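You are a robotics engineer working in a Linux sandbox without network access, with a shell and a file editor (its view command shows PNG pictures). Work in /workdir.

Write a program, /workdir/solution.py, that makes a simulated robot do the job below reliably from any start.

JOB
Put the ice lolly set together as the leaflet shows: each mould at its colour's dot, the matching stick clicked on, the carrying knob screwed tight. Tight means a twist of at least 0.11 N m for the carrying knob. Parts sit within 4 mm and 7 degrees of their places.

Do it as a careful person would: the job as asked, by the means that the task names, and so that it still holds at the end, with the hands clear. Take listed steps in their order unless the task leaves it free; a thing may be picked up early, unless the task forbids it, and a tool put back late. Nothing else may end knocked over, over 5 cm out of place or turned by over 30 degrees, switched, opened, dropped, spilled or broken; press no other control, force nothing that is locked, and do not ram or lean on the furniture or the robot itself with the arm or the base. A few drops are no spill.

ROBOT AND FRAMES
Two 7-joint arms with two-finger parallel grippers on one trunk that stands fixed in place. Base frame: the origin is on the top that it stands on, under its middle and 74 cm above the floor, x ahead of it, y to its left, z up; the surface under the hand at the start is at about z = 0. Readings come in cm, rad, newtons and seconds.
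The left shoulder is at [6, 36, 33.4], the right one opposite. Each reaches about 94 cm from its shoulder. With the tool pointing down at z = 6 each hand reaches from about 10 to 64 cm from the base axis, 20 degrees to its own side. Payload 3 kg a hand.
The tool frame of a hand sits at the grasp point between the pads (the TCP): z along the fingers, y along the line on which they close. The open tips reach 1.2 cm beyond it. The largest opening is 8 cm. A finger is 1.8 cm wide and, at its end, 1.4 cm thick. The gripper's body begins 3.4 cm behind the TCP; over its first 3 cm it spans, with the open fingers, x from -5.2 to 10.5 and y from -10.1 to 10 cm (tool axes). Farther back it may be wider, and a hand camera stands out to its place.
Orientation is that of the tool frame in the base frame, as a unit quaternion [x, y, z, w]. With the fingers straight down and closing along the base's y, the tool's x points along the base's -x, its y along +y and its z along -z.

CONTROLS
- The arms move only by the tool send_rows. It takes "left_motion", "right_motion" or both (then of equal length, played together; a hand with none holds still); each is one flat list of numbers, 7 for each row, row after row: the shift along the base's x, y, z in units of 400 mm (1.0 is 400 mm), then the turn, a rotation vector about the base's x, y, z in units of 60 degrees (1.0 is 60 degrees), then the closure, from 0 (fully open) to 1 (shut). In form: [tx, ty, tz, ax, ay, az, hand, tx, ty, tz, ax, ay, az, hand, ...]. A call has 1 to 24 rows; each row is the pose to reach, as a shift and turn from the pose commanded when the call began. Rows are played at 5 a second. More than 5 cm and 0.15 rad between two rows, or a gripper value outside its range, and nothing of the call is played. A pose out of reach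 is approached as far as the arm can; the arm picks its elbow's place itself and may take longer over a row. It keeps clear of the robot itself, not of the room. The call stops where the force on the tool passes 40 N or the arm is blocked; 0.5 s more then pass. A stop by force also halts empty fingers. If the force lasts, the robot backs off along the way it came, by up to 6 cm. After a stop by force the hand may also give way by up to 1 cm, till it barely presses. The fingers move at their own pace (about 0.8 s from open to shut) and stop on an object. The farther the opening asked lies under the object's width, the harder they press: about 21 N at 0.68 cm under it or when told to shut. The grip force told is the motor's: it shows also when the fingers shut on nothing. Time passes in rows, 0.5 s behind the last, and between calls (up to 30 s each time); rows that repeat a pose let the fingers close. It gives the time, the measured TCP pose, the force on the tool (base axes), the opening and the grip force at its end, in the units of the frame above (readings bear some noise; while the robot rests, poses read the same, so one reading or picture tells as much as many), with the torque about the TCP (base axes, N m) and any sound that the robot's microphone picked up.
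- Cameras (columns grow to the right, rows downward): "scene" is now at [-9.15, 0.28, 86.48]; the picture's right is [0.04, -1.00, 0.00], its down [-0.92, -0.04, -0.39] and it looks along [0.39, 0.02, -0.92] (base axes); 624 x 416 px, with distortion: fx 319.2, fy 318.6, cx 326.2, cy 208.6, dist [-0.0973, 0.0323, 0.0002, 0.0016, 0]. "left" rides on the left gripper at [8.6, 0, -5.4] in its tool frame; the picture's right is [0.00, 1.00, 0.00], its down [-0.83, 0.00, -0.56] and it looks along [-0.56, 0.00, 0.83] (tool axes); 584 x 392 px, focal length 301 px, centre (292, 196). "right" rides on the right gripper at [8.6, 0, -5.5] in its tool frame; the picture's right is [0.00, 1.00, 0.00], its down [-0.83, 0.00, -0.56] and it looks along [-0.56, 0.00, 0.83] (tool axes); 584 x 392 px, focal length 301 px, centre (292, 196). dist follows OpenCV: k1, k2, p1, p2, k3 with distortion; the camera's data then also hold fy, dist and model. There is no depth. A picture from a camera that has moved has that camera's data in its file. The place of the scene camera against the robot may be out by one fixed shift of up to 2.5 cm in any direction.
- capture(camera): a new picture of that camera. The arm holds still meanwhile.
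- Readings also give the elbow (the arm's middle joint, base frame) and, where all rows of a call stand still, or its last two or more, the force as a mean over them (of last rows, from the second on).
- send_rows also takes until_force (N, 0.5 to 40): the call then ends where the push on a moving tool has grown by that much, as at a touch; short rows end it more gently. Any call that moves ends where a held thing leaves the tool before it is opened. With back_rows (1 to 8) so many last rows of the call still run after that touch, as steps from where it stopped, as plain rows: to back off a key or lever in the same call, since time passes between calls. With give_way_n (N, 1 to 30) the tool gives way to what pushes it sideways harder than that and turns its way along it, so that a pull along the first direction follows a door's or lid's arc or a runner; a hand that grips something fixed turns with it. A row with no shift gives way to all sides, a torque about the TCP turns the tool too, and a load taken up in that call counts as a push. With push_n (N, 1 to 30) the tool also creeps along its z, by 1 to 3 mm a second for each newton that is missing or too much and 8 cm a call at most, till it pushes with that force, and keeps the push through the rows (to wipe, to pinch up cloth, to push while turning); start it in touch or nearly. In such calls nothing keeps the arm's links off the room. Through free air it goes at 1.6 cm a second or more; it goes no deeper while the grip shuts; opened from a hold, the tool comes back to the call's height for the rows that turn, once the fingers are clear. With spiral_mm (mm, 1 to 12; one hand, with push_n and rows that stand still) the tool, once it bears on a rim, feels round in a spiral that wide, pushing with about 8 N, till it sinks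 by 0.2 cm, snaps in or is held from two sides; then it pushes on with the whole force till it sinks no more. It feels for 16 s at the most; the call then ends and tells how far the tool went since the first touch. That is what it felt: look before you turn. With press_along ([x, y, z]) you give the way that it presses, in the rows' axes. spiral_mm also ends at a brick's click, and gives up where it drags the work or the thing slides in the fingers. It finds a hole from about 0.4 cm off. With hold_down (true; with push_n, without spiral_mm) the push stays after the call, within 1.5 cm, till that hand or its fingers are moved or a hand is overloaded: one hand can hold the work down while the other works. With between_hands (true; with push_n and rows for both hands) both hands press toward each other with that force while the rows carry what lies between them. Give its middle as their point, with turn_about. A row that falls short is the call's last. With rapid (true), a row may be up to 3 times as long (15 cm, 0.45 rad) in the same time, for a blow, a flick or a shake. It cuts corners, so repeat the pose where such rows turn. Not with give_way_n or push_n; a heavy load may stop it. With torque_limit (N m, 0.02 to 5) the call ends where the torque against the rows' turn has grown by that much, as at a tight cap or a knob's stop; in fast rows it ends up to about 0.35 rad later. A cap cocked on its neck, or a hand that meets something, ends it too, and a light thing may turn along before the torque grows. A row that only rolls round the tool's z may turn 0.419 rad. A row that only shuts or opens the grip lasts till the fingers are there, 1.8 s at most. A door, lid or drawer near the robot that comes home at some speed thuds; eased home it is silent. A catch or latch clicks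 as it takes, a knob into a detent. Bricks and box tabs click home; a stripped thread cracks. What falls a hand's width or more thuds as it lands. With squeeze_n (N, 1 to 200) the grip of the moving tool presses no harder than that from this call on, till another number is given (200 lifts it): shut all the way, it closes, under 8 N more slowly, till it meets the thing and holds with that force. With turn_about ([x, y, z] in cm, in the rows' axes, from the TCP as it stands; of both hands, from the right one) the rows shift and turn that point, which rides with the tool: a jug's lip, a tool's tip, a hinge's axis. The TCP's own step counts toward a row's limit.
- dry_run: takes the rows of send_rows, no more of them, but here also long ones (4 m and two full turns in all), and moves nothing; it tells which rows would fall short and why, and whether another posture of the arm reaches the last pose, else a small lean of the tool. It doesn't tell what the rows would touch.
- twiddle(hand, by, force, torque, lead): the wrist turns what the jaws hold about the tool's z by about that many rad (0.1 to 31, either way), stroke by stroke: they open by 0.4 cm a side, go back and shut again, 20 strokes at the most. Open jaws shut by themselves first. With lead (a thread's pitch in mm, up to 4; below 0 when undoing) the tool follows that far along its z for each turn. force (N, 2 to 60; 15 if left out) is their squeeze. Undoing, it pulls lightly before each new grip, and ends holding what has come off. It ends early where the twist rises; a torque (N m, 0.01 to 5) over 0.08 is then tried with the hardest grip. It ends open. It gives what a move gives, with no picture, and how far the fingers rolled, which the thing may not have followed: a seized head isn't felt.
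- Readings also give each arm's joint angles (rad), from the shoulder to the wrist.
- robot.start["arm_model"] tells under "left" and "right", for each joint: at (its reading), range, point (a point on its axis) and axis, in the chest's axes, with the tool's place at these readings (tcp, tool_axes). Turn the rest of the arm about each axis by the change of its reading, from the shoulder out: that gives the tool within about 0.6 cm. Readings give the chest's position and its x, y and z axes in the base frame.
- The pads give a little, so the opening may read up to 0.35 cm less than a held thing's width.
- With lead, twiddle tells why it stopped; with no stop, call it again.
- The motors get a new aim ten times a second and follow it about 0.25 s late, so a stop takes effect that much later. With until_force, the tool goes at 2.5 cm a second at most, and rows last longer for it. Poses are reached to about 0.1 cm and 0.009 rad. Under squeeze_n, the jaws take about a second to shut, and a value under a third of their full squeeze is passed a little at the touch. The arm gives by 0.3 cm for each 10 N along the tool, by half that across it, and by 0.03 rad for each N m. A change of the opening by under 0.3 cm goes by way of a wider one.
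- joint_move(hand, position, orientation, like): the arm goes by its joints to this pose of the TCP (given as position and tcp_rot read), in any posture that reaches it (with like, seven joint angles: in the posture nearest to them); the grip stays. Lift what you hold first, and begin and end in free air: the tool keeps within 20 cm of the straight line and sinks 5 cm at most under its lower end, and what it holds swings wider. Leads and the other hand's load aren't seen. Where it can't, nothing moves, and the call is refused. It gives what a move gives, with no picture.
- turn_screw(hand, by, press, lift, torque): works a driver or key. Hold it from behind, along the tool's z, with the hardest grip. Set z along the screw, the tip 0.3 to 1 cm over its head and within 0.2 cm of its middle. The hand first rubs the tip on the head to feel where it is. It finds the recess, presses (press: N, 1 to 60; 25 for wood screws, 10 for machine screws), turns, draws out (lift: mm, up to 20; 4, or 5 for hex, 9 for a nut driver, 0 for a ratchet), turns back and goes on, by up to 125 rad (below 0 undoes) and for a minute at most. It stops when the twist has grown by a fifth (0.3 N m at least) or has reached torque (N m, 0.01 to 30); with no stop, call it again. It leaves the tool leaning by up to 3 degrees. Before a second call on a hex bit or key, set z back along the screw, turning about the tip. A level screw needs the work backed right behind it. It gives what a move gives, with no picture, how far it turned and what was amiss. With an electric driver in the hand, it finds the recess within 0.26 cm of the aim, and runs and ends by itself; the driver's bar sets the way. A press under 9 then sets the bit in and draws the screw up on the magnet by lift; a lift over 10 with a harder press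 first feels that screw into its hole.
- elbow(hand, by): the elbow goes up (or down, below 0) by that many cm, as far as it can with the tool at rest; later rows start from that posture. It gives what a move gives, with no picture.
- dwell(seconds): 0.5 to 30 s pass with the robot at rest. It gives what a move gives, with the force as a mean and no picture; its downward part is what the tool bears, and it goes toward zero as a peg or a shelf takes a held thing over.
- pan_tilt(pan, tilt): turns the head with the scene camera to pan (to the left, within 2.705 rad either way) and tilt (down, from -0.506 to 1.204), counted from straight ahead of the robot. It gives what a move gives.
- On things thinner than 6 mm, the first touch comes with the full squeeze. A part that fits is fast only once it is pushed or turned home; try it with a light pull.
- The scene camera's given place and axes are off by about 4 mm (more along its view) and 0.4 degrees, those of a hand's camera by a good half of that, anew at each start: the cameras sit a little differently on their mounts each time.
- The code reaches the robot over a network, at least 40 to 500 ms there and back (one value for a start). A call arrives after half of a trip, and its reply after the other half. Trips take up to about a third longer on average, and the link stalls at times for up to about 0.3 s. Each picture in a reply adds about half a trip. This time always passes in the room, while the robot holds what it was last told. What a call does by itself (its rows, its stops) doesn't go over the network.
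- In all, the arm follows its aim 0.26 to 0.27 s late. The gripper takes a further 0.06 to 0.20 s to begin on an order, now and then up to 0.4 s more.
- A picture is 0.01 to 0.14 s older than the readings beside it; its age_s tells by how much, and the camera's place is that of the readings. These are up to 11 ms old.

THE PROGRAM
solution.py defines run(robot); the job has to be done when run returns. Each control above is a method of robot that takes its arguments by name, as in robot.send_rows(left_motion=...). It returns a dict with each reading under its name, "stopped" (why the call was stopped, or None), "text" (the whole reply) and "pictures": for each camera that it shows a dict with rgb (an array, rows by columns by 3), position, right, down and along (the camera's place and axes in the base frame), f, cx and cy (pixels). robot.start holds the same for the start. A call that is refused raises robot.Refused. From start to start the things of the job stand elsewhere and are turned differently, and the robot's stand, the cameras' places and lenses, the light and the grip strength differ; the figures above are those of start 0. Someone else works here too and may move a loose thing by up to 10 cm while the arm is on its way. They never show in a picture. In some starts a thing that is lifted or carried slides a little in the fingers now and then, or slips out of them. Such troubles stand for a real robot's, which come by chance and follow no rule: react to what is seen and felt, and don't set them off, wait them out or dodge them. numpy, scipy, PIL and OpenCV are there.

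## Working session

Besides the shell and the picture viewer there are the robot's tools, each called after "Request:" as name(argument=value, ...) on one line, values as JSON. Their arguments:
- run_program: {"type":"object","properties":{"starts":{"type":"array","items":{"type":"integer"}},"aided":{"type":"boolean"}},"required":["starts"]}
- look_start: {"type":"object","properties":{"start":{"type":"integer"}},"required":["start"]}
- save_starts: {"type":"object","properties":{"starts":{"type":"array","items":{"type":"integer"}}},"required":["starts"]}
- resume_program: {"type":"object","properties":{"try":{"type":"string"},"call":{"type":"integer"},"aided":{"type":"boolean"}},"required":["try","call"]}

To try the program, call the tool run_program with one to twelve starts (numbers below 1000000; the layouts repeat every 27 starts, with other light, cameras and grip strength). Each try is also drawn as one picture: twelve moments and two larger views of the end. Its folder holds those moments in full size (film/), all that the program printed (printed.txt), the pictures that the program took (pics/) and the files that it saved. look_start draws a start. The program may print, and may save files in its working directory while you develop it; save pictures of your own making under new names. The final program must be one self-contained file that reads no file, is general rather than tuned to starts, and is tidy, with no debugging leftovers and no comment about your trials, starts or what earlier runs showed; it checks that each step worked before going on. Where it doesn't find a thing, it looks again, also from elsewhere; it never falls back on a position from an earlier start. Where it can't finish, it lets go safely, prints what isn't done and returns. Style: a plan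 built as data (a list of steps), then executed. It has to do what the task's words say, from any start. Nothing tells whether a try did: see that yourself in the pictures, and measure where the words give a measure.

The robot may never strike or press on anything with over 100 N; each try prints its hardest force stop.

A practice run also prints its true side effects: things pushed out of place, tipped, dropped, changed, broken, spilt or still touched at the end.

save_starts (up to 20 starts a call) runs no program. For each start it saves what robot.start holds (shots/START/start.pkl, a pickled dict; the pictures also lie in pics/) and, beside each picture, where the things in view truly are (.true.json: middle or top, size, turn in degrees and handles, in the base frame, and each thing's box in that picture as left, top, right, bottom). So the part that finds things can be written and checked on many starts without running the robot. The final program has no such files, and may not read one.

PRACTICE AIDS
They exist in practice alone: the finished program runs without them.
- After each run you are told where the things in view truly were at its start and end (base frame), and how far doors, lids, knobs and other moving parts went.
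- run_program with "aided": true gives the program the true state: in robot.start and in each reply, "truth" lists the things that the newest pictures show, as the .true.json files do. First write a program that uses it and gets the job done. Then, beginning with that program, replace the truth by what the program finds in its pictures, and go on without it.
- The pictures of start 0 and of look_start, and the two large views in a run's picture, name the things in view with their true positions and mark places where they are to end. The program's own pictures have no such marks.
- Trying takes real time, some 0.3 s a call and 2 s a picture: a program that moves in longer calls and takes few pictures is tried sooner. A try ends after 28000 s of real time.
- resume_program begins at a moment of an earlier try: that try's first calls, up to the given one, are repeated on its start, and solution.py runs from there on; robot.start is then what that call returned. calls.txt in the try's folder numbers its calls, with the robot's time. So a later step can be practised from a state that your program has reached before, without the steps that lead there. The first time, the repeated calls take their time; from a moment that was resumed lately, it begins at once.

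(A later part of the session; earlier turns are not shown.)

```bash
cd /workdir; cat src/50_finding.py src/55_scene.py src/60_robot.py
```

```text
# ----------------------------------------------------------------------------
# Finding things in a set of pictures.
# ----------------------------------------------------------------------------

class Volume:
    """A grid of points and what each picture shows at them."""

    def __init__(self, views, low, high, step, solids=None):
        self.views, self.low, self.step = views, np.array(low, float), step
        self.points = np.stack(np.meshgrid(*[np.arange(a, b, step, dtype=np.float32) for a, b in zip(low, high)],
                                           indexing="ij"), -1)
        self.pixels, self.shown = [], []
        for view in views:
            pixels, depth = view.project(self.points)
            shown = view.frames(pixels) & (depth > 3) & (sample(view.unmasked(), pixels) > 0.9)
            if solids:
                shown[shown] = ~solids.hides(view.eye(), self.points[shown])
            self.pixels.append(np.float32(pixels[shown]))
            self.shown.append(shown)
        self.count = np.sum(self.shown, 0)

    def gather(self, image_of, blur, combine=np.add):
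        """The sum, or another combination, of one image for each picture."""
        result = np.zeros(self.count.shape, np.float32)
        for view, pixels, shown in zip(self.views, self.pixels, self.shown):
            image = cv2.GaussianBlur(image_of(view), (0, 0), blur)
            result[shown] = combine(result[shown], sample(image, pixels))
        return result

    def somewhere(self, image_of, blur=1.5):
        """High where at least one picture has it, and a half where none sees the point."""
        return np.where(self.count > 0, self.gather(image_of, blur, np.maximum), 0.5).astype(np.float32)

    def scan(self, values, centres, turns, probes):
        """The mean of values at the probes, for each centre and each turn of the probes about it."""
        strides = np.array([values.shape[1] * values.shape[2], values.shape[2], 1])
        offsets = (np.rint(apply(turns, probes) / self.step) @ strides).astype(np.int32)
        bases = (np.rint((centres - self.low) / self.step) @ strides).astype(np.int32)
        return np.array([values.take(base + offsets, mode="clip").mean(-1) for base in bases])


def lattice(xs, ys, zs):
    return np.array(list(itertools.product(xs, ys, zs)), float)


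def best_of(scores, centres, turns):
    centre, which = np.unravel_index(scores.argmax(), scores.shape)
    return shift(centres[centre]) @ turns[which], scores.max()


def find_rack(views):
    """The rack: a white plate with wood around it and a dot of each colour at its place."""
    top = Volume(views, (-8, -48, RACK_TOP), (70, 48, RACK_TOP + 0.1), 0.3)
    white = top.somewhere(lambda view: view.map("white"), 0.7)
    wood = top.somewhere(lambda view: view.map("wood"), 0.7)
    centres = top.points[40:-40:2, 40:-40:2][white[40:-40:2, 40:-40:2] > 0.4]
    if not len(centres):
        return None
    turns = turn(2, np.radians(np.arange(0, 360, 4)))
    scores = (top.scan(white - wood, centres, turns, lattice((-10.4, -3.6, 3.6, 10.4), (-5.9, 0, 5.9), [0]))
              + top.scan(wood, centres, turns, lattice((-12.4, 12.4), (-5, 0, 5), [0])))
    dots = 0
    for colour in COLOURS:
        share = top.gather(lambda view: view.map(colour), 0.7) / (top.count + 1)
        dots = dots + top.scan(np.minimum(share, 0.5) / 3, centres, turns, RACK_DOTS[colour][None] * [1, 1, 0])
    centre, which = np.unravel_index((scores + 3 * dots).argmax(), scores.shape)
    return shift(centres[centre] * [1, 1, 0]) @ turns[which] if dots[centre, which] > 0.4 else None


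def dot_edges(views, rack, solids, reach):
    edges = [Edges(view, DOTS[colour], colour, rack, solids, reach) for view in views for colour in COLOURS]
    return [found for found in edges if len(found.points) > 8 and found.weights.mean() > 0.5]


def calibrate(views, lenses, rack, solids):
    """Fits the rack's pose and the cameras' seats on their mounts to the dots; gives that pose."""
    spread = np.concatenate([ON_TABLE] + [MOUNT_SPREAD] * len(lenses))
    for reach in (0.8, 0.4, 0.2, 0.15):
        edges, seats = dot_edges(views, rack, solids, reach), [lens.offset for lens in lenses]

        def misses(step):
            for lens, seat, part in zip(lenses, seats, step[6:].reshape(-1, 6)):
                lens.offset = nudged(seat, part)
            moved = nudged(rack, step[:6])
            return np.concatenate([found.misses(moved) for found in edges])

        prior = np.concatenate([np.zeros(6)] + [difference(seat, np.eye(4)) for seat in seats])
        step = settle(lambda steps: np.array([misses(step) for step in steps]),
                      np.concatenate([found.weights for found in edges]), spread, prior, max(0.6, 4 * reach))
        misses(step)
        rack = nudged(rack, step[:6])
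    return rack


def find_table(views):
    """Where the wood ends at the back, at the right and at the left."""
    top = Volume(views, (0, -90, 0), (95, 90, 0.1), 0.25)
    wood = top.gather(lambda view: view.map("wood"), 0.7, np.maximum)[..., 0]
    seen = top.count[..., 0] > 0

    def end(axis, sign, beyond):
        share = (wood.sum(1 - axis) / (seen.sum(1 - axis) + 20))[::sign]
        places = np.moveaxis(top.points[..., 0, axis], axis, 0)[::sign, 0]
        drop = np.convolve(share, np.repeat([-1, 1], 6), "same")
        return places[np.argmax(drop * (sign * places > beyond))]

    return end(0, 1, 55), end(1, -1, 48), end(1, 1, 45)


def find_stand(volume, taken):
    """The drying stand: a grey plate with wood to be seen around it."""
    grey = 1 - volume.somewhere(lambda view: view.map("wood"))
    grey *= volume.somewhere(lambda view: np.maximum(view.map("white"), view.map("any")))
    centres = volume.points[:, :, round(STAND_TOP / volume.step)]
    centres = centres[grey[:, :, round(STAND_TOP / volume.step)] > 0.6]
    centres = centres[(taken.distances(centres).min(-1) > 6) & (np.abs(centres[:, 1]) < 60)]
    if not len(centres):
        return None
    turns = turn(2, np.radians(np.arange(0, 180, 4)))
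    inside = lattice(np.linspace(-11.3, 11.3, 7), np.linspace(-7.3, 7.3, 5), [0])
    around = np.concatenate([lattice(np.linspace(-11, 11, 6), (-10.3, 10.3), [0]),
                             lattice((-14.3, 14.3), np.linspace(-7, 7, 4), [0])])
    scores = volume.scan(grey, centres, turns, inside) - 0.6 * volume.scan(grey, centres, turns, around)
    T, score = best_of(scores, centres * [1, 1, 0], turns)
    return fit(volume.views, [(STAND, "white")], T, taken, ON_TABLE, (1.5, 1.0, 0.5, 0.3))[0] if score > 0.55 else None


def find_leaflet(volume, rack):
    """The leaflet: a large sloping face behind the rack, through which no wood is seen."""
    solid = 1 - volume.somewhere(lambda view: view.map("wood"))
    other = volume.somewhere(lambda view: 1 - view.map("paper"))
    centres = lattice(np.arange(round(rack[0, 3]) + 16, 75), np.arange(-30, 31), [0])
    turns = turn(2, np.radians(np.arange(-114, -65, 3)))
    slope = LEAFLET_TOP - LEAFLET_FOOT
    face = np.array([LEAFLET_FOOT + up * slope + [x, 0, 0]
                     for up in (0.04, 0.12, 0.3, 0.6) for x in np.linspace(-19.8, 19.8, 9)])
    before = lattice(np.linspace(-19, 19, 9), [LEAFLET_FOOT[1] - 1.5], [0])
    ends, beside = (np.array([LEAFLET_FOOT + up * slope + [x, 0, 0] for up in (0.03, 0.1, 0.2, 0.3) for x in (-out, out)])
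                    for out in (19.8, 22.4))
    scores = sum(weight * volume.scan(values, centres, turns, points) for weight, values, points in (
        (1, solid, face), (-0.6, other, face), (0.5, other, before), (1, solid, ends), (-0.5, solid, beside)))
    T, _ = best_of(scores, centres, turns)
    return fit(volume.views, [(LEAFLET, "paper")], T, Boxes(), ON_TABLE, (1.5, 1.0, 0.6))[0]


def find_heaps(volume, left_edge):
    """Boxes for the large patches of colour on the table, such as clothes."""
    heaps = Boxes()
    layer = round(2 / volume.step)
    for colour in COLOURS:
        share = volume.gather(lambda view: view.map(colour), 1.5)[:, :, layer] / np.maximum(volume.count[:, :, layer], 1)
        patches = ndimage.binary_opening((share > 0.55) & (volume.points[:, :, layer, 1] < left_edge - 1), np.ones((5, 5)))
        labels, count = ndimage.label(patches)
        for label in range(1, count + 1):
            xy = volume.points[:, :, layer, :2][labels == label]
            if len(xy) * volume.step ** 2 > 80:
                variances, axes = np.linalg.eigh(np.cov(xy.T))
                a, b = 2 * np.sqrt(variances)
                spans = [(-u * a, u * a, -v * b, v * b, 0, top)
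                         for u, v, top in ((0.85, 0.35, 4), (0.35, 0.85, 4), (0.62, 0.62, 8.5))]
                heaps += Boxes.spanning(*spans).at(flat_pose(*xy.mean(0), np.arctan2(axes[1, 0], axes[0, 0])))
    return heaps


def spread_out(points, count):
    chosen = [points[0]]
    distance = np.full(len(points), np.inf)
    for _ in range(count - 1):
        distance = np.minimum(distance, length(points - chosen[-1]))
        chosen.append(points[distance.argmax()])
    return np.array(chosen)


@functools.cache
def probes(shape):
    """Points within a shape, and points a little outside it."""
    points = lattice(*[np.arange(-reach, reach + 0.01, 0.15) for reach in (3.9, 3.0, 6.3)])
    distance = shape.boxes.distances(points).min(-1)
    return spread_out(points[distance < -0.12], 36), spread_out(points[np.abs(distance - 0.9) < 0.1], 44)


def presence(volume, colour, solids):
    """The share of the pictures that show a colour at each point.

    Those that cannot tell count less: another part is in front or, for white, no wood is behind.
    """
    if colour == "white":
        unclear = {view: view.covered(solids) for view in volume.views}
    else:
        unclear = {view: np.maximum(view.map("any") - view.map(colour), 0) for view in volume.views}
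    hits = volume.gather(lambda view: view.specks(colour) * (1 - unclear[view]), 0.7)
    return (hits + 0.1) / (volume.count - 0.7 * volume.gather(unclear.get, 0.7) + 0.4)


def sightings(volume, agreement, most=3):
    """The places where the pictures agree best."""
    strength = ndimage.gaussian_filter(agreement ** 3 * (volume.count > 1), 1.2 / volume.step, mode="constant")
    places, least = [], max(0.006, 0.1 * strength.max())
    while len(places) < most and strength.max() > least:
        places.append(volume.points.reshape(-1, 3)[strength.argmax()])
        strength[length((volume.points - places[-1]) * [1, 1, 0.5]) < 5.5] = 0
    return places


def lowest(shape, T):
    return apply(T, shape.points)[..., 2].min(-1)


def unlike(shape, A, B):
    """How far the points of a shape lie apart in two poses, whichever way round it is."""
    points = shape.boxes.corners().reshape(-1, 3) * ([0, 0, 1] if shape.is_round else 1)
    return np.minimum(*[length(apply(A, points * [s, s, 1]) - apply(B, points)).max(-1) for s in (1, -1)])


def guesses(volume, values, shape, centres, turns, most):
    """The most promising poses of a shape, all different."""
    inside, outside = probes(shape)
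    scores = volume.scan(values, centres, turns, inside) - 0.7 * volume.scan(values, centres, turns, outside)
    scores[centres[:, 2:] + lowest(shape, turns) < -0.6] = -1
    centre, which = np.unravel_index(np.argsort(-scores, None)[:400], scores.shape)
    poses, chosen = shift(centres[centre]) @ turns[which], []
    while len(poses) and len(chosen) < most:
        chosen.append(poses[0])
        poses = poses[unlike(shape, poses, poses[0]) > 2.2]
    return chosen


def fit_part(views, part, T, solids, reaches=(0.8, 0.5, 0.3, 0.2, 0.15)):
    """A part's pose near T, and how well it matches.  A pose within another thing matches less."""
    solids, found = solids.near(T[:3, 3], 40), []
    if T[2, 2] > 0.9995:
        found.append(fit(views, part.outlines()[-1:], T, solids, UPRIGHT, reaches) + (0.0,))
        T, reaches = found[0][0], reaches[1:]
    found.append(fit(views, part.outlines(), T, solids, ANY_POSE, reaches) + (0.03 * len(found),))
    T, edges, _ = max(found, key=lambda one: match(one[1]) - one[2])
    points = apply(T, probes(part.shape)[0])
    if T[2, 2] > 0.97:
        points = points[points[:, 2] > T[2, 3] + 1.2]
    within = (solids.distances(points).min(-1, initial=9) < -0.15).mean()
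    return T, match(edges) - within - 0.3 * max(0, -0.3 - lowest(part.shape, T))


def find_part(views, part, place, solids, upright):
    """The best pose of a part near a place, upright or lying anyhow; its match; the views used."""
    steps, count = np.arange(-3, 3.1), 1 if part.shape.is_round else 6
    if upright:
        turns, most = turn(2, np.arange(2 * count) * np.pi / (2 * count)), 1
        offsets = lattice(steps * 0.7, steps * 0.7, part.shape.heights)
    else:
        turns = frame_along(sphere_points(130), EX)[:, None] @ turn(2, np.arange(count) * np.pi / count)
        turns, most = turns.reshape(-1, 4, 4), 8
        offsets = lattice(steps, steps, np.arange(1.3, 6.5) + max(0, place[2] - 7))
    views = sorted((view for view in views if view.frames(view.project(place)[0], -10)),
                   key=lambda view: length(view.eye() - place))[:6]
    volume = Volume(views, (*place[:2] - 9, -1), (*place[:2] + 9, 17), 0.45, solids.near(place, 12))
    values = presence(volume, part.colour, solids) ** 1.5
    poses = guesses(volume, values, part.shape, place * [1, 1, 0] + offsets, turns, most)
    if len(poses) > 3:
        rough = [fit_part(views, part, T, solids, (1.2, 0.8, 0.5)) for T in poses]
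        poses = [T for T, _ in sorted(rough, key=lambda one: -one[1])[:3]]
    return max((fit_part(views, part, T, solids) + (views,) for T in poses), key=lambda one: one[1])
# ----------------------------------------------------------------------------
# What is known of the room.
# ----------------------------------------------------------------------------

HEAD = Boxes.spanning((-5.3, 5.3, -5.3, 5.3, 0, 8), (-11, 7.5, -3, 3, 7, 12), (-12, 2.2, -2.5, 2.5, 10, 95))
COLUMN = joined(Boxes.spanning((-5.8, 5.8, -2.4, 2.4, -33, 0)).at(turn(2, k * np.pi / 4)) for k in range(4))
UNSEEN = Boxes.spanning((16, 100, -100, 100, 0, 27))
GOOD_MATCH, POOR_MATCH = 0.6, 0.3


class Scene:
    def __init__(self, start):
        self.rack, self.stand, self.leaflet = Thing("rack", RACK), Thing("stand", STAND), Thing("leaflet", LEAFLET)
        parts = [Part(f"{colour} {kind}", shape, colour, shift(RACK_SLOTS[colour] + height * EZ))
                 for kind, shape, height in (("mould", MOULD, 4.5), ("stick", STICK, 7.6)) for colour in COLOURS]
        self.parts = {part.name: part for part in parts + [Part("knob", KNOB, "white", shift(0, 0, 10.15))]}
        self.head = HEAD.at(turn(2, start["head pan, tilt"][0]))
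        arms = [Arm(start["arm_model"][name], start["chest position"]) for name in HANDS]
        self.feet = joined(arm.foot + COLUMN.at(shift(arm.shoulder)) for arm in arms)
        self.back, self.right, self.left = 66.0, -52.0, 50.0
        self.heaps, self.unseen, self.outdated = Boxes(), UNSEEN, True

    def furniture(self):
        """The table, the walls with the window's sill and handle, and the large things on it."""
        back, right = self.back + 0.8, self.right - 1.5
        room = Boxes.spanning((-100, 100, -100, 100, -10, 0), (back, 110, -100, 100, 0, 200),
                              (-100, 100, -110, right, 0, 200), (back - 6.5, back, -100, 100, 17, 25),
                              (back - 7, back, -100, 100, 52, 72))
        return room + self.head + joined(thing.solids() for thing in (self.rack, self.stand, self.leaflet))

    def solids(self, without=()):
        loose = [part.solids() for part in self.parts.values() if part not in without]
        return self.furniture() + self.unseen + joined(loose + [self.heaps] * (self.heaps not in without))

    def in_rack(self, without=()):
        return joined(part.solids() for part in self.parts.values() if part.is_set and part not in without)

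    def move_rack(self, T):
        for part in self.parts.values():
            if part.is_set:
                part.pose = T @ inverse(self.rack.pose) @ part.pose
        self.rack.pose = T

    def find_furniture(self, views):
        self.back, self.right, self.left = find_table(views)
        volume = Volume(views, (-5, -80, 0), (85, 80, 20), 1.0)
        self.leaflet.pose = find_leaflet(volume, self.rack.pose)
        self.stand.pose = find_stand(volume, self.rack.solids() + self.leaflet.solids() + self.feet)
        self.heaps, self.unseen = find_heaps(volume, self.left), Boxes()

    def find_parts(self, views, wanted):
        """Looks for upright parts first, since they hide and explain much of the rest."""
        fixed = self.furniture() + self.heaps + self.feet
        volume = Volume(views, (-8, self.right, 0.5), (self.back, self.left + 12, 13), 1.0, fixed[1:])
        free = fixed.distances(volume.points).min(-1) > 0.3
        agreement = {colour: presence(volume, colour, fixed) * free for colour in {part.colour for part in wanted}}
        for upright in (True, False):
            for part in wanted:
                twins = joined(other.solids() for other in self.parts.values()
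                               if other is not part and other.colour == part.colour and other.match > GOOD_MATCH)
                apart_from_twins = twins.distances(volume.points).min(-1, initial=9) > 1.5
                for place in sightings(volume, agreement[part.colour] * apart_from_twins):
                    if part.match < GOOD_MATCH + 0.08:
                        self.find_near(views, part, place, upright)

    def find_near(self, views, part, place, upright):
        doubtful = [other for other in self.parts.values() if other is part or other.match < GOOD_MATCH]
        found = find_part(views, part, place, self.solids(doubtful), upright)
        if found[1] > max(part.match, POOR_MATCH):
            part.pose, part.match, part.views = found
# ----------------------------------------------------------------------------
# Driving the robot.
# ----------------------------------------------------------------------------

RESTING = np.array([0.0, -0.6, 0.0, 1.9, 0.0, 1.6, 0.0])


class Trouble(Exception):
    """Something went other than planned."""


class NoWay(Trouble):
    """An arm cannot get to where it should; nothing else has happened."""


class Hand:
    """One arm with its gripper and camera, as last read.

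    aim is the pose last commanded; held is the pose of the load in the tool's frame, and
    release the opening that lets go of it.
    """

    def __init__(self, name, start):
        self.name, self.lens = name, Lens()
        self.arm = Arm(start["arm_model"][name], np.array(start["chest position"]))
        self.read(start)
        self.aim, self.closure = self.tool, 0.0
        self.load, self.held, self.release = None, np.eye(4), WIDEST
        self.barred = []

    def read(self, reply):
        self.q = np.array(reply[self.name + "_joint angles"])
        self.tool = pose(Rotation.from_quat(reply[self.name + "_tcp_rot"]).as_matrix(),
                         reply[self.name + "_position"])
        self.opening = reply[self.name + "_opening"]
        self.torque = np.array(reply[self.name + "_wrist_torque"])

    def carried(self, without=None):
        """The gripper and its load, in the tool's frame."""
        boxes = gripper(self.opening)
        return boxes if self.load in (None, without) else boxes + self.load.shape.boxes.at(self.held)

    def outline(self, without=None):
        """The arm and all it carries as boxes, for telling what they hide."""
        frames = self.arm.frames(self.q)
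        links = Boxes(frames[BALL_LINK] @ shift(self.arm.ball_places), np.outer(BALL_RADIUS, [0.9] * 3))
        return links + self.arm.foot + self.carried(without).at(self.tool)

    def unbarred(self, q):
        """Which postures are unlike those that the arm would not go to."""
        return np.abs(q[:, None] - np.reshape(self.barred, (-1, 7))).max(-1).min(-1, initial=9) > 0.2


class Robot:
    """Moves the two hands clear of each other and of what the scene holds."""

    def __init__(self, link, scene):
        self.link, self.scene = link, scene
        self.hands = [Hand(name, link.start) for name in HANDS]
        self.dice = np.random.default_rng(0)

    def other(self, hand):
        return self.hands[hand is self.hands[0]]

    def holder(self, part):
        return next((hand for hand in self.hands if hand.load is part), None)

    def call(self, control, **arguments):
        reply = getattr(self.link, control)(**arguments)
        for hand in self.hands:
            hand.read(reply)
        return reply

    def picture(self, hand, of_load=None):
        picture = self.link.capture(camera=hand.name)["pictures"][hand.name]
        return View(picture, hand.tool, hand.lens, joined(either.outline(of_load) for either in self.hands))

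    def space(self, hand, carried, other_at=RESTING, without=()):
        """The hand's space with the other arm in some posture, or with only that arm's root."""
        other = self.other(hand)
        solids = self.scene.solids(without) + other.arm.foot
        frames = other.arm.frames(RESTING if other_at is None else other_at)
        if other_at is None:
            return Space(hand.arm, carried, solids, other.arm.balls(frames)[ROOT_BALLS])
        return Space(hand.arm, carried, solids + other.carried().at(frames[6]), other.arm.balls(frames))

    def travel(self, hand, goal, tool=None):
        """Goes through free air to a posture; tool is the exact pose wanted there."""
        for _ in range(4):
            space = self.space(hand, hand.carried(), self.other(hand).q)
            way = space.route(hand.q, goal, self.dice, hand.barred)
            if way is None:
                hand.barred.append(goal)
                break
            legs = [q for a, b in zip([hand.q] + way, way) for q in space.legs(a, b)]
            tools = [hand.arm.tool(q) for q in legs]
            tools[-1] = tools[-1] if tool is None else tool
            if all(self.swing(hand, q, T) for q, T in zip(legs, tools)):
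                return
            if not hand.unbarred(goal[None]):
                break
        raise NoWay(f"no way for the {hand.name} arm")

    def swing(self, hand, q, tool):
        try:
            reply = self.call("joint_move", hand=hand.name, position=tool[:3, 3].tolist(), like=q.tolist(),
                              orientation=Rotation.from_matrix(tool[:3, :3]).as_quat().tolist())
        except self.link.Refused:
            hand.barred.append(q)
            return False
        hand.aim = hand.tool if reply["stopped"] else tool
        if reply["stopped"]:
            raise Trouble(f"the {hand.name} arm was stopped: {reply['stopped']}")
        return True

    def rest(self, hand):
        if np.abs(hand.q - RESTING).max() > 0.15:
            self.travel(hand, RESTING)

    def go(self, hand, goal, tool=None):
        """Travels with the other arm out of the way."""
        self.rest(self.other(hand))
        self.travel(hand, goal, tool)

    def rows(self, hand, poses, **options):
        """Plays poses as rows."""
        steps = difference(hand.aim, np.array(poses)) / np.repeat([40.0, np.pi / 3], 3)
        rows = np.column_stack([steps, np.full(len(steps), hand.closure)])
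        reply = self.call("send_rows", **{hand.name + "_motion": rows.ravel().tolist()}, **options)
        hand.aim = hand.tool if reply["stopped"] or "push_n" in options else poses[-1]
        return reply

    def glide(self, hand, goal, step=1.5, **options):
        """Moves the tool in a straight line and lets it come to rest; gives the last reply."""
        move = difference(hand.aim, goal)
        count = int(max(length(move[:3]) / step, length(move[3:]) / 0.08)) + 1
        poses = list(nudged(hand.aim, np.linspace(0, 1, count + 1)[1:, None] * move)) + [goal]
        for first in range(0, len(poses), 24):
            reply = self.rows(hand, poses[first:first + 24], **options)
            if reply["stopped"]:
                break
        return reply

    def jaws(self, hand, opening, **options):
        hand.closure = float(np.clip(1 - opening / WIDEST, 0, 1))
        return self.rows(hand, [hand.aim], **options)
```

```bash
cd /workdir; cat src/65_planning.py src/70_looking.py
```

```text
# ----------------------------------------------------------------------------
# Choosing grips.  Costs are in no unit: 0 is as easy as can be, 2 is about
# the bother of passing a part to the other hand.
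# ----------------------------------------------------------------------------

HOVER, RISE, PASSING_COST = 5.0, 8.0, 2.0
MEETING_PLACES = np.array([(34, -12, 26), (34, 12, 26), (38, 0, 36)], float)

# Where a shape may be held: the point, the axis along which the fingers close, the width
# there, the cost, and by how many degrees the pads may be askew and still get a hold.
GRIP_SITES = {
    MOULD: [((0, 0, 3.6), EY, 2.5, 0.0, 30), ((0, 0, 3.6), EX, 4.5, 0.6, 15),
            ((0, 0, -1.6), EY, 2.15, 0.2, 30), ((0, 0, -1.6), EX, 4.15, 0.3, 15)],
    STICK: [((0, 0, 3.3), EY, 1.2, 0.0, 45), ((0, 0, 3.1), EX, 2.2, 0.7, 30),
            ((0, 0, -2.0), EY, 0.3, 0.1, 45), ((0, 0, -3.4), EY, 0.3, 0.2, 45),
            ((0, 0, -2.0), EX, 1.2, 0.3, 30), ((0, 0, -3.4), EX, 1.2, 0.4, 30),
            ((0, 0, 1.1), EY, 3.2, 1.5, 15), ((0, 0, 1.1), EX, 5.4, 1.5, 15),
            ((-2.25, 0, 0.8), EZ, 1.0, 1.0, 30), ((2.25, 0, 0.8), EZ, 1.0, 1.0, 30),
            ((0, -1.35, 1.1), EZ, 0.4, 0.5, 45), ((0, 1.35, 1.1), EZ, 0.4, 0.5, 45)],
    KNOB: [((0, 0, 4.4), EY, 3.1, 0.0, 15), ((0, 0, 0.3), EY, 1.2, 0.2, 45), ((0, 0, -2.3), EY, 1.2, 0.3, 45)]}

# tool is in the part's frame; short is how far the TCP stays back from the point that is held.
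GRIP = np.dtype([("tool", float, (4, 4)), ("width", float), ("opening", float), ("short", float),
                 ("cost", float), ("play", float), ("number", int)])


def swept(tool, opening):
    """The gripper on its way in to a pose."""
    return [gripper(opening).at(backed(tool, by)) for by in (0, HOVER / 2, HOVER)]


def least_gap(solids, sweep):
    return np.min([solids.gap(boxes, 1.5) for boxes in sweep], 0)


def tightness(gap, least=0.1):
    return np.where(gap < least, np.inf, 2.5 * np.maximum(0.8 - gap, 0))


@functools.cache
def grips_of(shape):
    """All the grips with the pads flat on a shape."""
    grips = []
    for point, axis, width, cost, play in GRIP_SITES[shape]:
        ahead = EX if axis is EZ else -EZ
        site = pose(np.stack([np.cross(axis, ahead), axis, ahead], -1), point)
        for pitch, flip, short in itertools.product(np.radians(np.arange(0, 360, 15)), (0, np.pi), (0, 0.5, 0.9)):
            tool = backed(site @ turn(1, pitch) @ turn(2, flip), short)
            if least_gap(shape.boxes, swept(tool, width + 1.4) + [gripper(width + 0.3).at(tool)]) > 0.05:
                for spin in np.radians(np.arange(0, 180, 30) if shape.is_round else [0]):
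                    grips.append((turn(2, spin) @ tool, width, width + 1.4, short, cost + 1.6 * short,
                                  np.radians(play + 1), len(grips)))
    return np.array(grips, GRIP).view(np.recarray)


@functools.cache
def askew_grips(shape):
    """The grips, and the same turned a little off.  Closing the pads squares the part up again."""
    spins = np.concatenate([[0 * EX]] + [ring(np.radians(15 * k), 0, 4 + 4 * k)[:, [0, 2, 1]] for k in (1, 2, 3)])
    number, which = np.nonzero(length(spins) < grips_of(shape).play[:, None])
    grips, angle = grips_of(shape)[number], length(spins[which])
    contact = shift(np.outer(grips.short, EZ))
    grips.tool = grips.tool @ contact @ pose(rotation_of(spins[which])) @ inverse(contact)
    grips.opening = np.minimum(grips.opening + 2.2 * angle, WIDEST - 0.1)
    grips.cost += 2.2 * angle / np.sqrt(grips.play)
    return grips


@functools.cache
def room_for(shape, number):
    """Which grips leave room for the other hand to take the grip of that number."""
    grips = grips_of(shape)
    return least_gap(joined(swept(grips.tool[number], grips.opening[number])), swept(grips.tool, grips.opening)) > 0.8


class Planner:
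    def __init__(self, robot):
        self.robot, self.scene = robot, robot.scene

    def reach(self, hand, paths, without=(), other_at=RESTING):
        q, cost = self.robot.space(hand, GRIPPER_BODY, other_at, without).reach(paths)
        return q, np.where(hand.unbarred(q), cost, np.inf)

    def settings(self, hand, part, grips, openings):
        """For each grip: the cost of setting the part in, the posture above its seat, and that seat."""
        count = 6 if part.shape.is_round else 2
        seats = part.seat @ turn(2, np.arange(count) * 2 * np.pi / count)
        tools = (self.scene.rack.pose @ seats @ grips[:, None]).reshape(-1, 4, 4)
        lean = np.arccos(np.clip(-tools[:, 2, 2], -1, 1))
        cost = np.where(lean < (0.3 if part.shape.is_round else 1.1), lean + lean ** 2, np.inf)
        near = self.scene.solids([part]).near(tools[0, :3, 3], 35)
        some = np.flatnonzero(cost < np.inf)
        opening = np.repeat(openings, count)[some]
        sweep = swept(tools[some], opening) + [gripper(opening).at(raised(tools[some], by)) for by in (2, RISE / 2)]
        cost[some] += tightness(least_gap(near, sweep), 0.25)
        some, q = np.flatnonzero(cost < np.inf), np.zeros((len(tools), 7))
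        q[some], effort = self.reach(hand, np.stack([backed(tools[some], HOVER), tools[some],
                                                     raised(tools[some], RISE)], 1), [part])
        cost[some] += effort
        best = cost.reshape(-1, count).argmin(1)
        rows = np.arange(len(grips)) * count + best
        return cost[rows], q[rows], seats[best]

    def onward(self, part):
        """For each hand: what it would cost to get the part to its seat from each of its grips."""
        grips = grips_of(part.shape)
        deep = grips[(grips.short < 0.6) & (grips.cost < 1.0)]
        setting = {hand: self.settings(hand, part, deep.tool, deep.opening)[0] for hand in self.robot.hands}
        costs = {}
        for hand, own in setting.items():
            others = setting[self.robot.other(hand)] + deep.cost
            cost = np.full(len(grips), (own + deep.cost).min() + 2.5 * PASSING_COST)
            cost[deep.number] = np.minimum(cost[deep.number], own)
            for k in np.argsort(others)[:10]:
                cost = np.minimum(cost, np.where(room_for(part.shape, deep.number[k]), others[k] + PASSING_COST, np.inf))
            costs[hand] = cost
        return costs

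    def surroundings(self, part):
        """What the fingers must not touch near a part, and what they may brush."""
        lying = [other for other in self.scene.parts.values() if other.pose is not None and other.pose[2, 2] < 0.85]
        soft = joined(other.solids() for other in lying if other is not part) + self.scene.heaps
        hard = self.scene.solids(lying + [part, self.scene.heaps]) + self.scene.feet
        floor = lowest(part.shape, part.pose)
        if 0.7 < floor < BLOCK_TOP + 0.5 and part.pose[2, 2] < 0.85:
            hard += Boxes.spanning((-9, 9, -9, 9, 0, floor)).at(shift(part.pose[:3, 3] * [1, 1, 0]))
        return hard.near(part.pose[:3, 3], 35), soft

    def way_out(self, part, hard):
        """The shifts that free a part: out of its holder, or from under what overhangs it."""
        if part.pose[2, 2] > 0.85:
            return np.outer((0.25, RISE / 2, RISE), part.pose[:3, 2])
        asides = np.concatenate([[0 * EX]] + [ring(by, 0.25) for by in (2, 4, 7)])
        ways = np.stack([asides, asides + 2.5 * EZ, asides + 5.5 * EZ], 1)
        on_the_way = np.concatenate([ways[:, :1] / 2 + 0.3 * EZ, ways + 0.3 * EZ, ways + 1.5 * EZ], 1)
        gaps = hard.gap(part.shape.boxes.at(shift(on_the_way) @ part.pose)).min(1)
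        return ways[(np.minimum(gaps, -0.3) - 0.05 * length(asides)).argmax()]

    def pick(self, part):
        """The best hand and grip for a part, the posture to hover in, and the way out."""
        hard, soft = self.surroundings(part)
        way_out, onward = self.way_out(part, hard), self.onward(part)
        grips = askew_grips(part.shape)
        tools = part.pose @ grips.tool
        cost = grips.cost + 0.4 * (1 + tools[:, 2, 2])
        for failed in part.failed_grips:
            distance, angle = apart(tools, failed)
            cost += 1.5 * np.exp(-(distance / 2) ** 2 - (angle / 0.5) ** 2)
        hope = cost + np.minimum(*onward.values())[grips.number]
        hope[(tools[:, 2, 2] > 0.1) | (gripper(0).at(tools).T[..., 2, 3].min(-1) < 0.5)] = np.inf
        order, best = np.argsort(hope), (np.inf,)
        for some in np.split(order, np.arange(150, len(order), 150)):
            if hope[some[0]] >= best[0] - 0.1:
                break
            cost[some] += self.crowding(part, grips[some], hard, soft, way_out)
            for hand in self.robot.hands:
                total = cost[some] + onward[hand][grips.number[some]]
                few = np.argsort(total)[:min(50, np.sum(total < best[0]))]
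                paths = [shift(by) @ tools[some[few]] for by in way_out[::-1]] + [backed(tools[some[few]], HOVER)]
                q, effort = self.reach(hand, np.stack(paths, 1), [part])
                if len(few) and (total[few] + effort).min() < best[0]:
                    k = (total[few] + effort).argmin()
                    best = total[few[k]] + effort[k], hand, grips[some[few[k]]], q[k], way_out
        if best[0] == np.inf:
            raise Trouble("no grip that an arm can reach")
        return best[1:]

    @staticmethod
    def crowding(part, grips, hard, soft, way_out):
        """The cost of too little room for each grip, and of a poor view from where it hovers."""
        tools = part.pose @ grips.tool
        cost = tightness(hard.gap(gripper(grips.opening).at(tools), 1.5))
        some = cost < np.inf
        if some.any():
            sweep = swept(tools[some], grips.opening[some])
            carried = [gripper(grips.width[some]).at(shift(by) @ tools[some]) for by in way_out]
            points = apply(part.pose, probes(part.shape)[0])
            eyes = (backed(tools[some], HOVER) @ CAMERA_MOUNT)[:, :3, 3]
            cost[some] = (tightness(least_gap(hard, sweep + carried)) + tightness(least_gap(soft, sweep), -0.8)
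                          + np.where(least_gap(part.solids(), sweep) < 0.05, np.inf, 0)
                          + [1.5 * (hard + soft).hides(eye, points).mean() for eye in eyes])
        return cost

    def passing(self, giver, opening):
        """The other hand's best grip on the giver's load, and both postures and tool poses to meet in."""
        taker, part = self.robot.other(giver), giver.load
        grips = grips_of(part.shape)
        gap = least_gap(joined(swept(inverse(giver.held), opening)), swept(grips.tool, grips.opening))
        cost = grips.cost + self.onward(part)[taker] + np.where(gap < 0.4, np.inf, 0.6 * np.maximum(2 - gap, 0))
        for k in np.argsort(cost)[:min(6, np.sum(cost < np.inf))]:
            meeting = self.meeting(giver, taker, grips[k])
            if meeting:
                return (grips[k],) + meeting
        raise Trouble("the hands cannot meet")

    def meeting(self, giver, taker, grip):
        turns = frame_along(sphere_points(60), EX)[:, None] @ turn(2, np.arange(10) * np.pi / 5)
        places = (shift(MEETING_PLACES)[:, None, None] @ turns).reshape(-1, 4, 4)
        giving, taking = places @ inverse(giver.held), places @ grip.tool
        ease = sum(tools[:, :3, 2] @ [0.1, -0.6 * np.sign(hand.arm.shoulder[1]), -0.8]
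                   for hand, tools in ((giver, giving), (taker, taking)))
        some = np.argsort(-ease)[:120]
        giving, taking = giving[some], taking[some]
        q_giver, giver_cost = self.reach(giver, np.stack([backed(giving, HOVER), giving], 1), other_at=None)
        q_taker, taker_cost = self.reach(taker, np.stack([taking, backed(taking, HOVER)], 1), other_at=None)
        cost = giver_cost + taker_cost + 0.02 * giving[:, 2, 3]
        for k in np.argsort(cost)[:30]:
            if cost[k] == np.inf:
                break
            close = taker.arm.follow(q_taker[k], taking[k])[0]
            space = Space(taker.arm, GRIPPER_BODY, GRIPPER_BODY.at(giving[k]), giver.arm.balls(giver.arm.frames(q_giver[k])))
            if (space.clearance(np.array([q_taker[k], close])).min() > 0.3
                    and self.robot.space(giver, giver.carried()).clearance(q_giver[k, None]) > TRAVEL_MARGIN):
                return q_giver[k], giving[k], q_taker[k], backed(taking[k], HOVER)
        return None
# ----------------------------------------------------------------------------
# Looking with the hand cameras.
# ----------------------------------------------------------------------------

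# From where to where the left hand looks over its half of the table; the right does the same.
OVERVIEW = [((50, 38, 44), (48, 42, 0)), ((34, 42, 42), (24, 42, 0)),
            ((26, 14, 42), (24, 26, 0)), ((46, 6, 42), (38, 6, 0))]
FROM_ELSEWHERE = [((30, 4, 40), (10, 10, 0)), ((26, 26, 40), (46, 30, 0)), ((54, 26, 44), (64, 32, 0)),
                  ((52, 44, 40), (34, 30, 0)), ((28, 46, 42), (8, 54, 0))]
CLOSE = 22.0
IN_HAND = np.array([0.8, 0.12, 0.8, 0.02, 0.25, 0.02])
NEAR_BY = np.array([0.4, 0.4, 0.3, 0.06, 0.06, 0.08])
IN_RACK = np.array([0.3, 0.3, 1e-3, 1e-4, 1e-4, 0.03])


def clarity(edges):
    """Like match, but for however little of the outline is in view; None if that is too little."""
    contrast = np.concatenate([np.zeros(0)] + [found.contrast for found in edges])
    return contrast.mean() if len(contrast) > 20 else None


class Eyes:
    def __init__(self, robot):
        self.robot, self.scene = robot, robot.scene

    def look(self, hands, eyes, target, eye_costs):
        """A picture of the target from one of the eyes, or None if no hand gets there."""
        cameras = frame_along(target - eyes, EY)[:, None] @ turn(2, np.arange(12) * np.pi / 6)
        cameras[..., :3, 3] = eyes[:, None]
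        tools = cameras.reshape(-1, 4, 4) @ inverse(CAMERA_MOUNT)
        options = []
        for hand in hands:
            space = self.robot.space(hand, hand.carried())
            fitting = np.flatnonzero(space.solids.gap(space.carried.at(tools)) > TRAVEL_MARGIN)
            q, index = hand.arm.postures(tools[fitting], margin=0.15)
            cost = hand.arm.awkwardness(q) + 0.2 * length(q - hand.q) + eye_costs[fitting[index] // 12]
            q, cost = q[hand.unbarred(q)], cost[hand.unbarred(q)]
            best = space.cheapest(q, cost)
            if best is not None:
                options.append((cost[best], hand, q[best]))
        for _, hand, q in sorted(options, key=lambda option: option[0]):
            with contextlib.suppress(NoWay):
                self.robot.go(hand, q)
                return self.robot.picture(hand)
        return None

    def look_from(self, hand, eye, target):
        asides = np.concatenate([[0 * EX, 4 * EZ], ring(4, 0, 4), ring(6, 7, 4)])
        view = self.look([hand], eye + asides, np.array(target, float), 0.08 * length(asides))
        return [view] if view else []

    def look_closely(self, part):
        """A picture of a part from near by, from a side that it has not been seen from yet."""
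        points, middle = apply(part.pose, probes(part.shape)[0]), part.pose[:3, 3]
        directions, solids = sphere_points(130)[:39], self.scene.solids([part]) + self.scene.feet
        costs = 1 - directions[:, 2] + [4 * solids.hides(middle + CLOSE * way, points).mean() for way in directions]
        for view in self.close_views(part):
            costs += 2 * ramp(directions @ unit(view.eye() - middle), 0.65, 1)
        return self.look(self.robot.hands, middle + CLOSE * directions, middle, costs)

    @staticmethod
    def close_views(part):
        return [view for view in part.views if length(view.eye() - part.pose[:3, 3]) < CLOSE + 4]

    def sweep(self, outlooks):
        views = []
        for hand in self.robot.hands:
            side = np.array([1, np.sign(hand.arm.shoulder[1]), 1])
            own = [view for eye, target in outlooks for view in self.look_from(hand, side * eye, side * target)]
            if own:
                hand.lens.balance(own)
            views += own
        return views

    def view_rack(self):
        """Pictures of the rack from both of its long sides, with both hands."""
        views = []
        for hand, ahead in zip(self.robot.hands, (1, -1)):
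            middle = apply(self.scene.rack.pose, [RACK_TOP * EZ])[0]
            for eye in apply(self.scene.rack.pose, [(5 * ahead, 12, 30), (-5 * ahead, -12, 30)]):
                views += self.look_from(hand, eye, middle)
        return views

    def survey(self, outlooks):
        """Finds everything anew, and learns how the cameras sit on their mounts."""
        scene, lenses = self.scene, [hand.lens for hand in self.robot.hands]
        for hand in self.robot.hands:
            self.robot.rest(hand)
        scene.unseen, scene.outdated = UNSEEN, True
        views = self.sweep(outlooks)
        rack = find_rack(views)
        if rack is None:
            views += self.sweep(FROM_ELSEWHERE)
            rack = find_rack(views)
        if rack is None:
            raise Trouble("the rack is not to be seen")
        wanted = [part for part in scene.parts.values() if not part.is_set and not self.robot.holder(part)]
        for part in wanted:
            part.forget()
        scene.move_rack(rack)
        scene.move_rack(calibrate(views, lenses, scene.rack.pose, scene.in_rack()))
        scene.find_furniture(views)
        scene.find_parts(views, wanted)
        scene.move_rack(calibrate(views + self.view_rack(), lenses, scene.rack.pose, scene.in_rack()))
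        scene.outdated = False

    def lose_track(self, thing):
        self.scene.outdated = True
        return Trouble(f"the {thing.name} is not where it was")

    def locate(self, part):
        """Makes sure of a part's pose; one that lies about is looked at from near by."""
        if part.pose is None:
            self.survey(OVERVIEW + FROM_ELSEWHERE)
        if part.pose is None:
            raise Trouble(f"the {part.name} is not to be seen")
        for _ in range(4):
            if part.match > GOOD_MATCH and (part.pose[2, 2] > 0.99 or len(self.close_views(part)) > 1):
                return
            view = self.look_closely(part)
            if view is None:
                return
            part.views = part.views + [view]
            part.pose, part.match = fit_part(part.views, part, part.pose, self.scene.solids([part]))
            if part.match < GOOD_MATCH:
                self.scene.find_near(part.views, part, part.pose[:3, 3], upright=False)
            if self.refit(part, view, NEAR_BY / 4)[1] < 0.3:
                raise self.lose_track(part)

    def refit(self, part, view, spread=NEAR_BY):
        """A part's pose in one new picture, and how clearly it is there."""
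        standing = part.shape is MOULD and part.pose[2, 2] > 0.99
        T, edges = fit([view], part.outlines()[-1 if standing else 0:], part.pose, self.scene.solids([part]),
                       spread * ([1, 1, 1, 0.2, 0.2, 1] if standing else 1))
        return T, clarity(edges) or 0.0

    def confirm(self, hand, part):
        """Updates the pose of the part that the hand hovers over."""
        T, seen = self.refit(part, self.robot.picture(hand))
        if seen < 0.45 or unlike(part.shape, T, part.pose) > 2:
            raise self.lose_track(part)
        part.pose = T

    def inspect(self, hand, views):
        """Measures how the load lies in the fingers; the first view is the hand's own.

        Gives how clearly it is there, or None if too little of it would be in view.
        """
        tool, solids = views[0].given @ inverse(CAMERA_MOUNT), self.scene.furniture()
        best = (-1.0, hand.held, None)
        for pitch, x, z in [(0, 0, 0)] + list(itertools.product((0, -0.3, 0.3, -0.6, 0.6), (-0.5, 0.5), (0, 1))):
            guess = tool @ turn(1, pitch) @ shift(x, 0, z) @ hand.held
            T, edges = fit(views, hand.load.outlines(), guess, solids, IN_HAND, frame=tool)
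            if match(edges) - 0.1 * abs(pitch) > best[0]:
                best = match(edges) - 0.1 * abs(pitch), inverse(tool) @ T, clarity(edges)
            if best[2] is None or best[2] > 0.7:
                break
        if best[2] and best[2] > 0.45:
            hand.held = best[1]
        return best[2]

    def find_seat(self, hand, view, seat):
        """Where the load has to go, from a picture taken above its seat."""
        scene, part = self.scene, hand.load
        hiding = scene.in_rack() + part.shape.boxes.at(hand.tool @ hand.held)
        rack, edges = fit([view], [(DOTS[colour], colour) for colour in COLOURS], scene.rack.pose, hiding,
                          IN_RACK, (0.8, 0.4, 0.2, 0.15))
        seen = clarity(edges)
        if seen and seen > 0.4:
            scene.move_rack(rack)
        target = scene.rack.pose @ seat
        if part.shape is STICK:
            mould = scene.parts[f"{part.colour} mould"]
            hiding = scene.in_rack([mould]) + part.shape.boxes.at(hand.tool @ hand.held)
            mould.pose, edges = fit([view], [(MOUTH, part.colour)], scene.rack.pose @ mould.seat, hiding,
                                    IN_RACK * [1, 1, 1, 1, 1, 2], (0.6, 0.4, 0.2, 0.15))
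            target, seen = mould.pose @ inverse(mould.seat) @ seat, clarity(edges)
        if not seen or seen < 0.4:
            raise self.lose_track(scene.rack)
        return target

    def sits_right(self, part, views):
        """Whether pictures show the part in its seat."""
        seat = self.scene.rack.pose @ part.seat
        T, edges = fit(views, part.outlines()[-1:], part.pose, self.scene.in_rack([part]),
                       NEAR_BY * [1, 1, 1, 0.3, 0.3, 1])
        if (clarity(edges) or 0) < 0.35:
            return False
        part.pose = T
        return length(T[:3, 3] - seat[:3, 3]) < 0.4 and unlike(part.shape, T, seat) < 0.8
```

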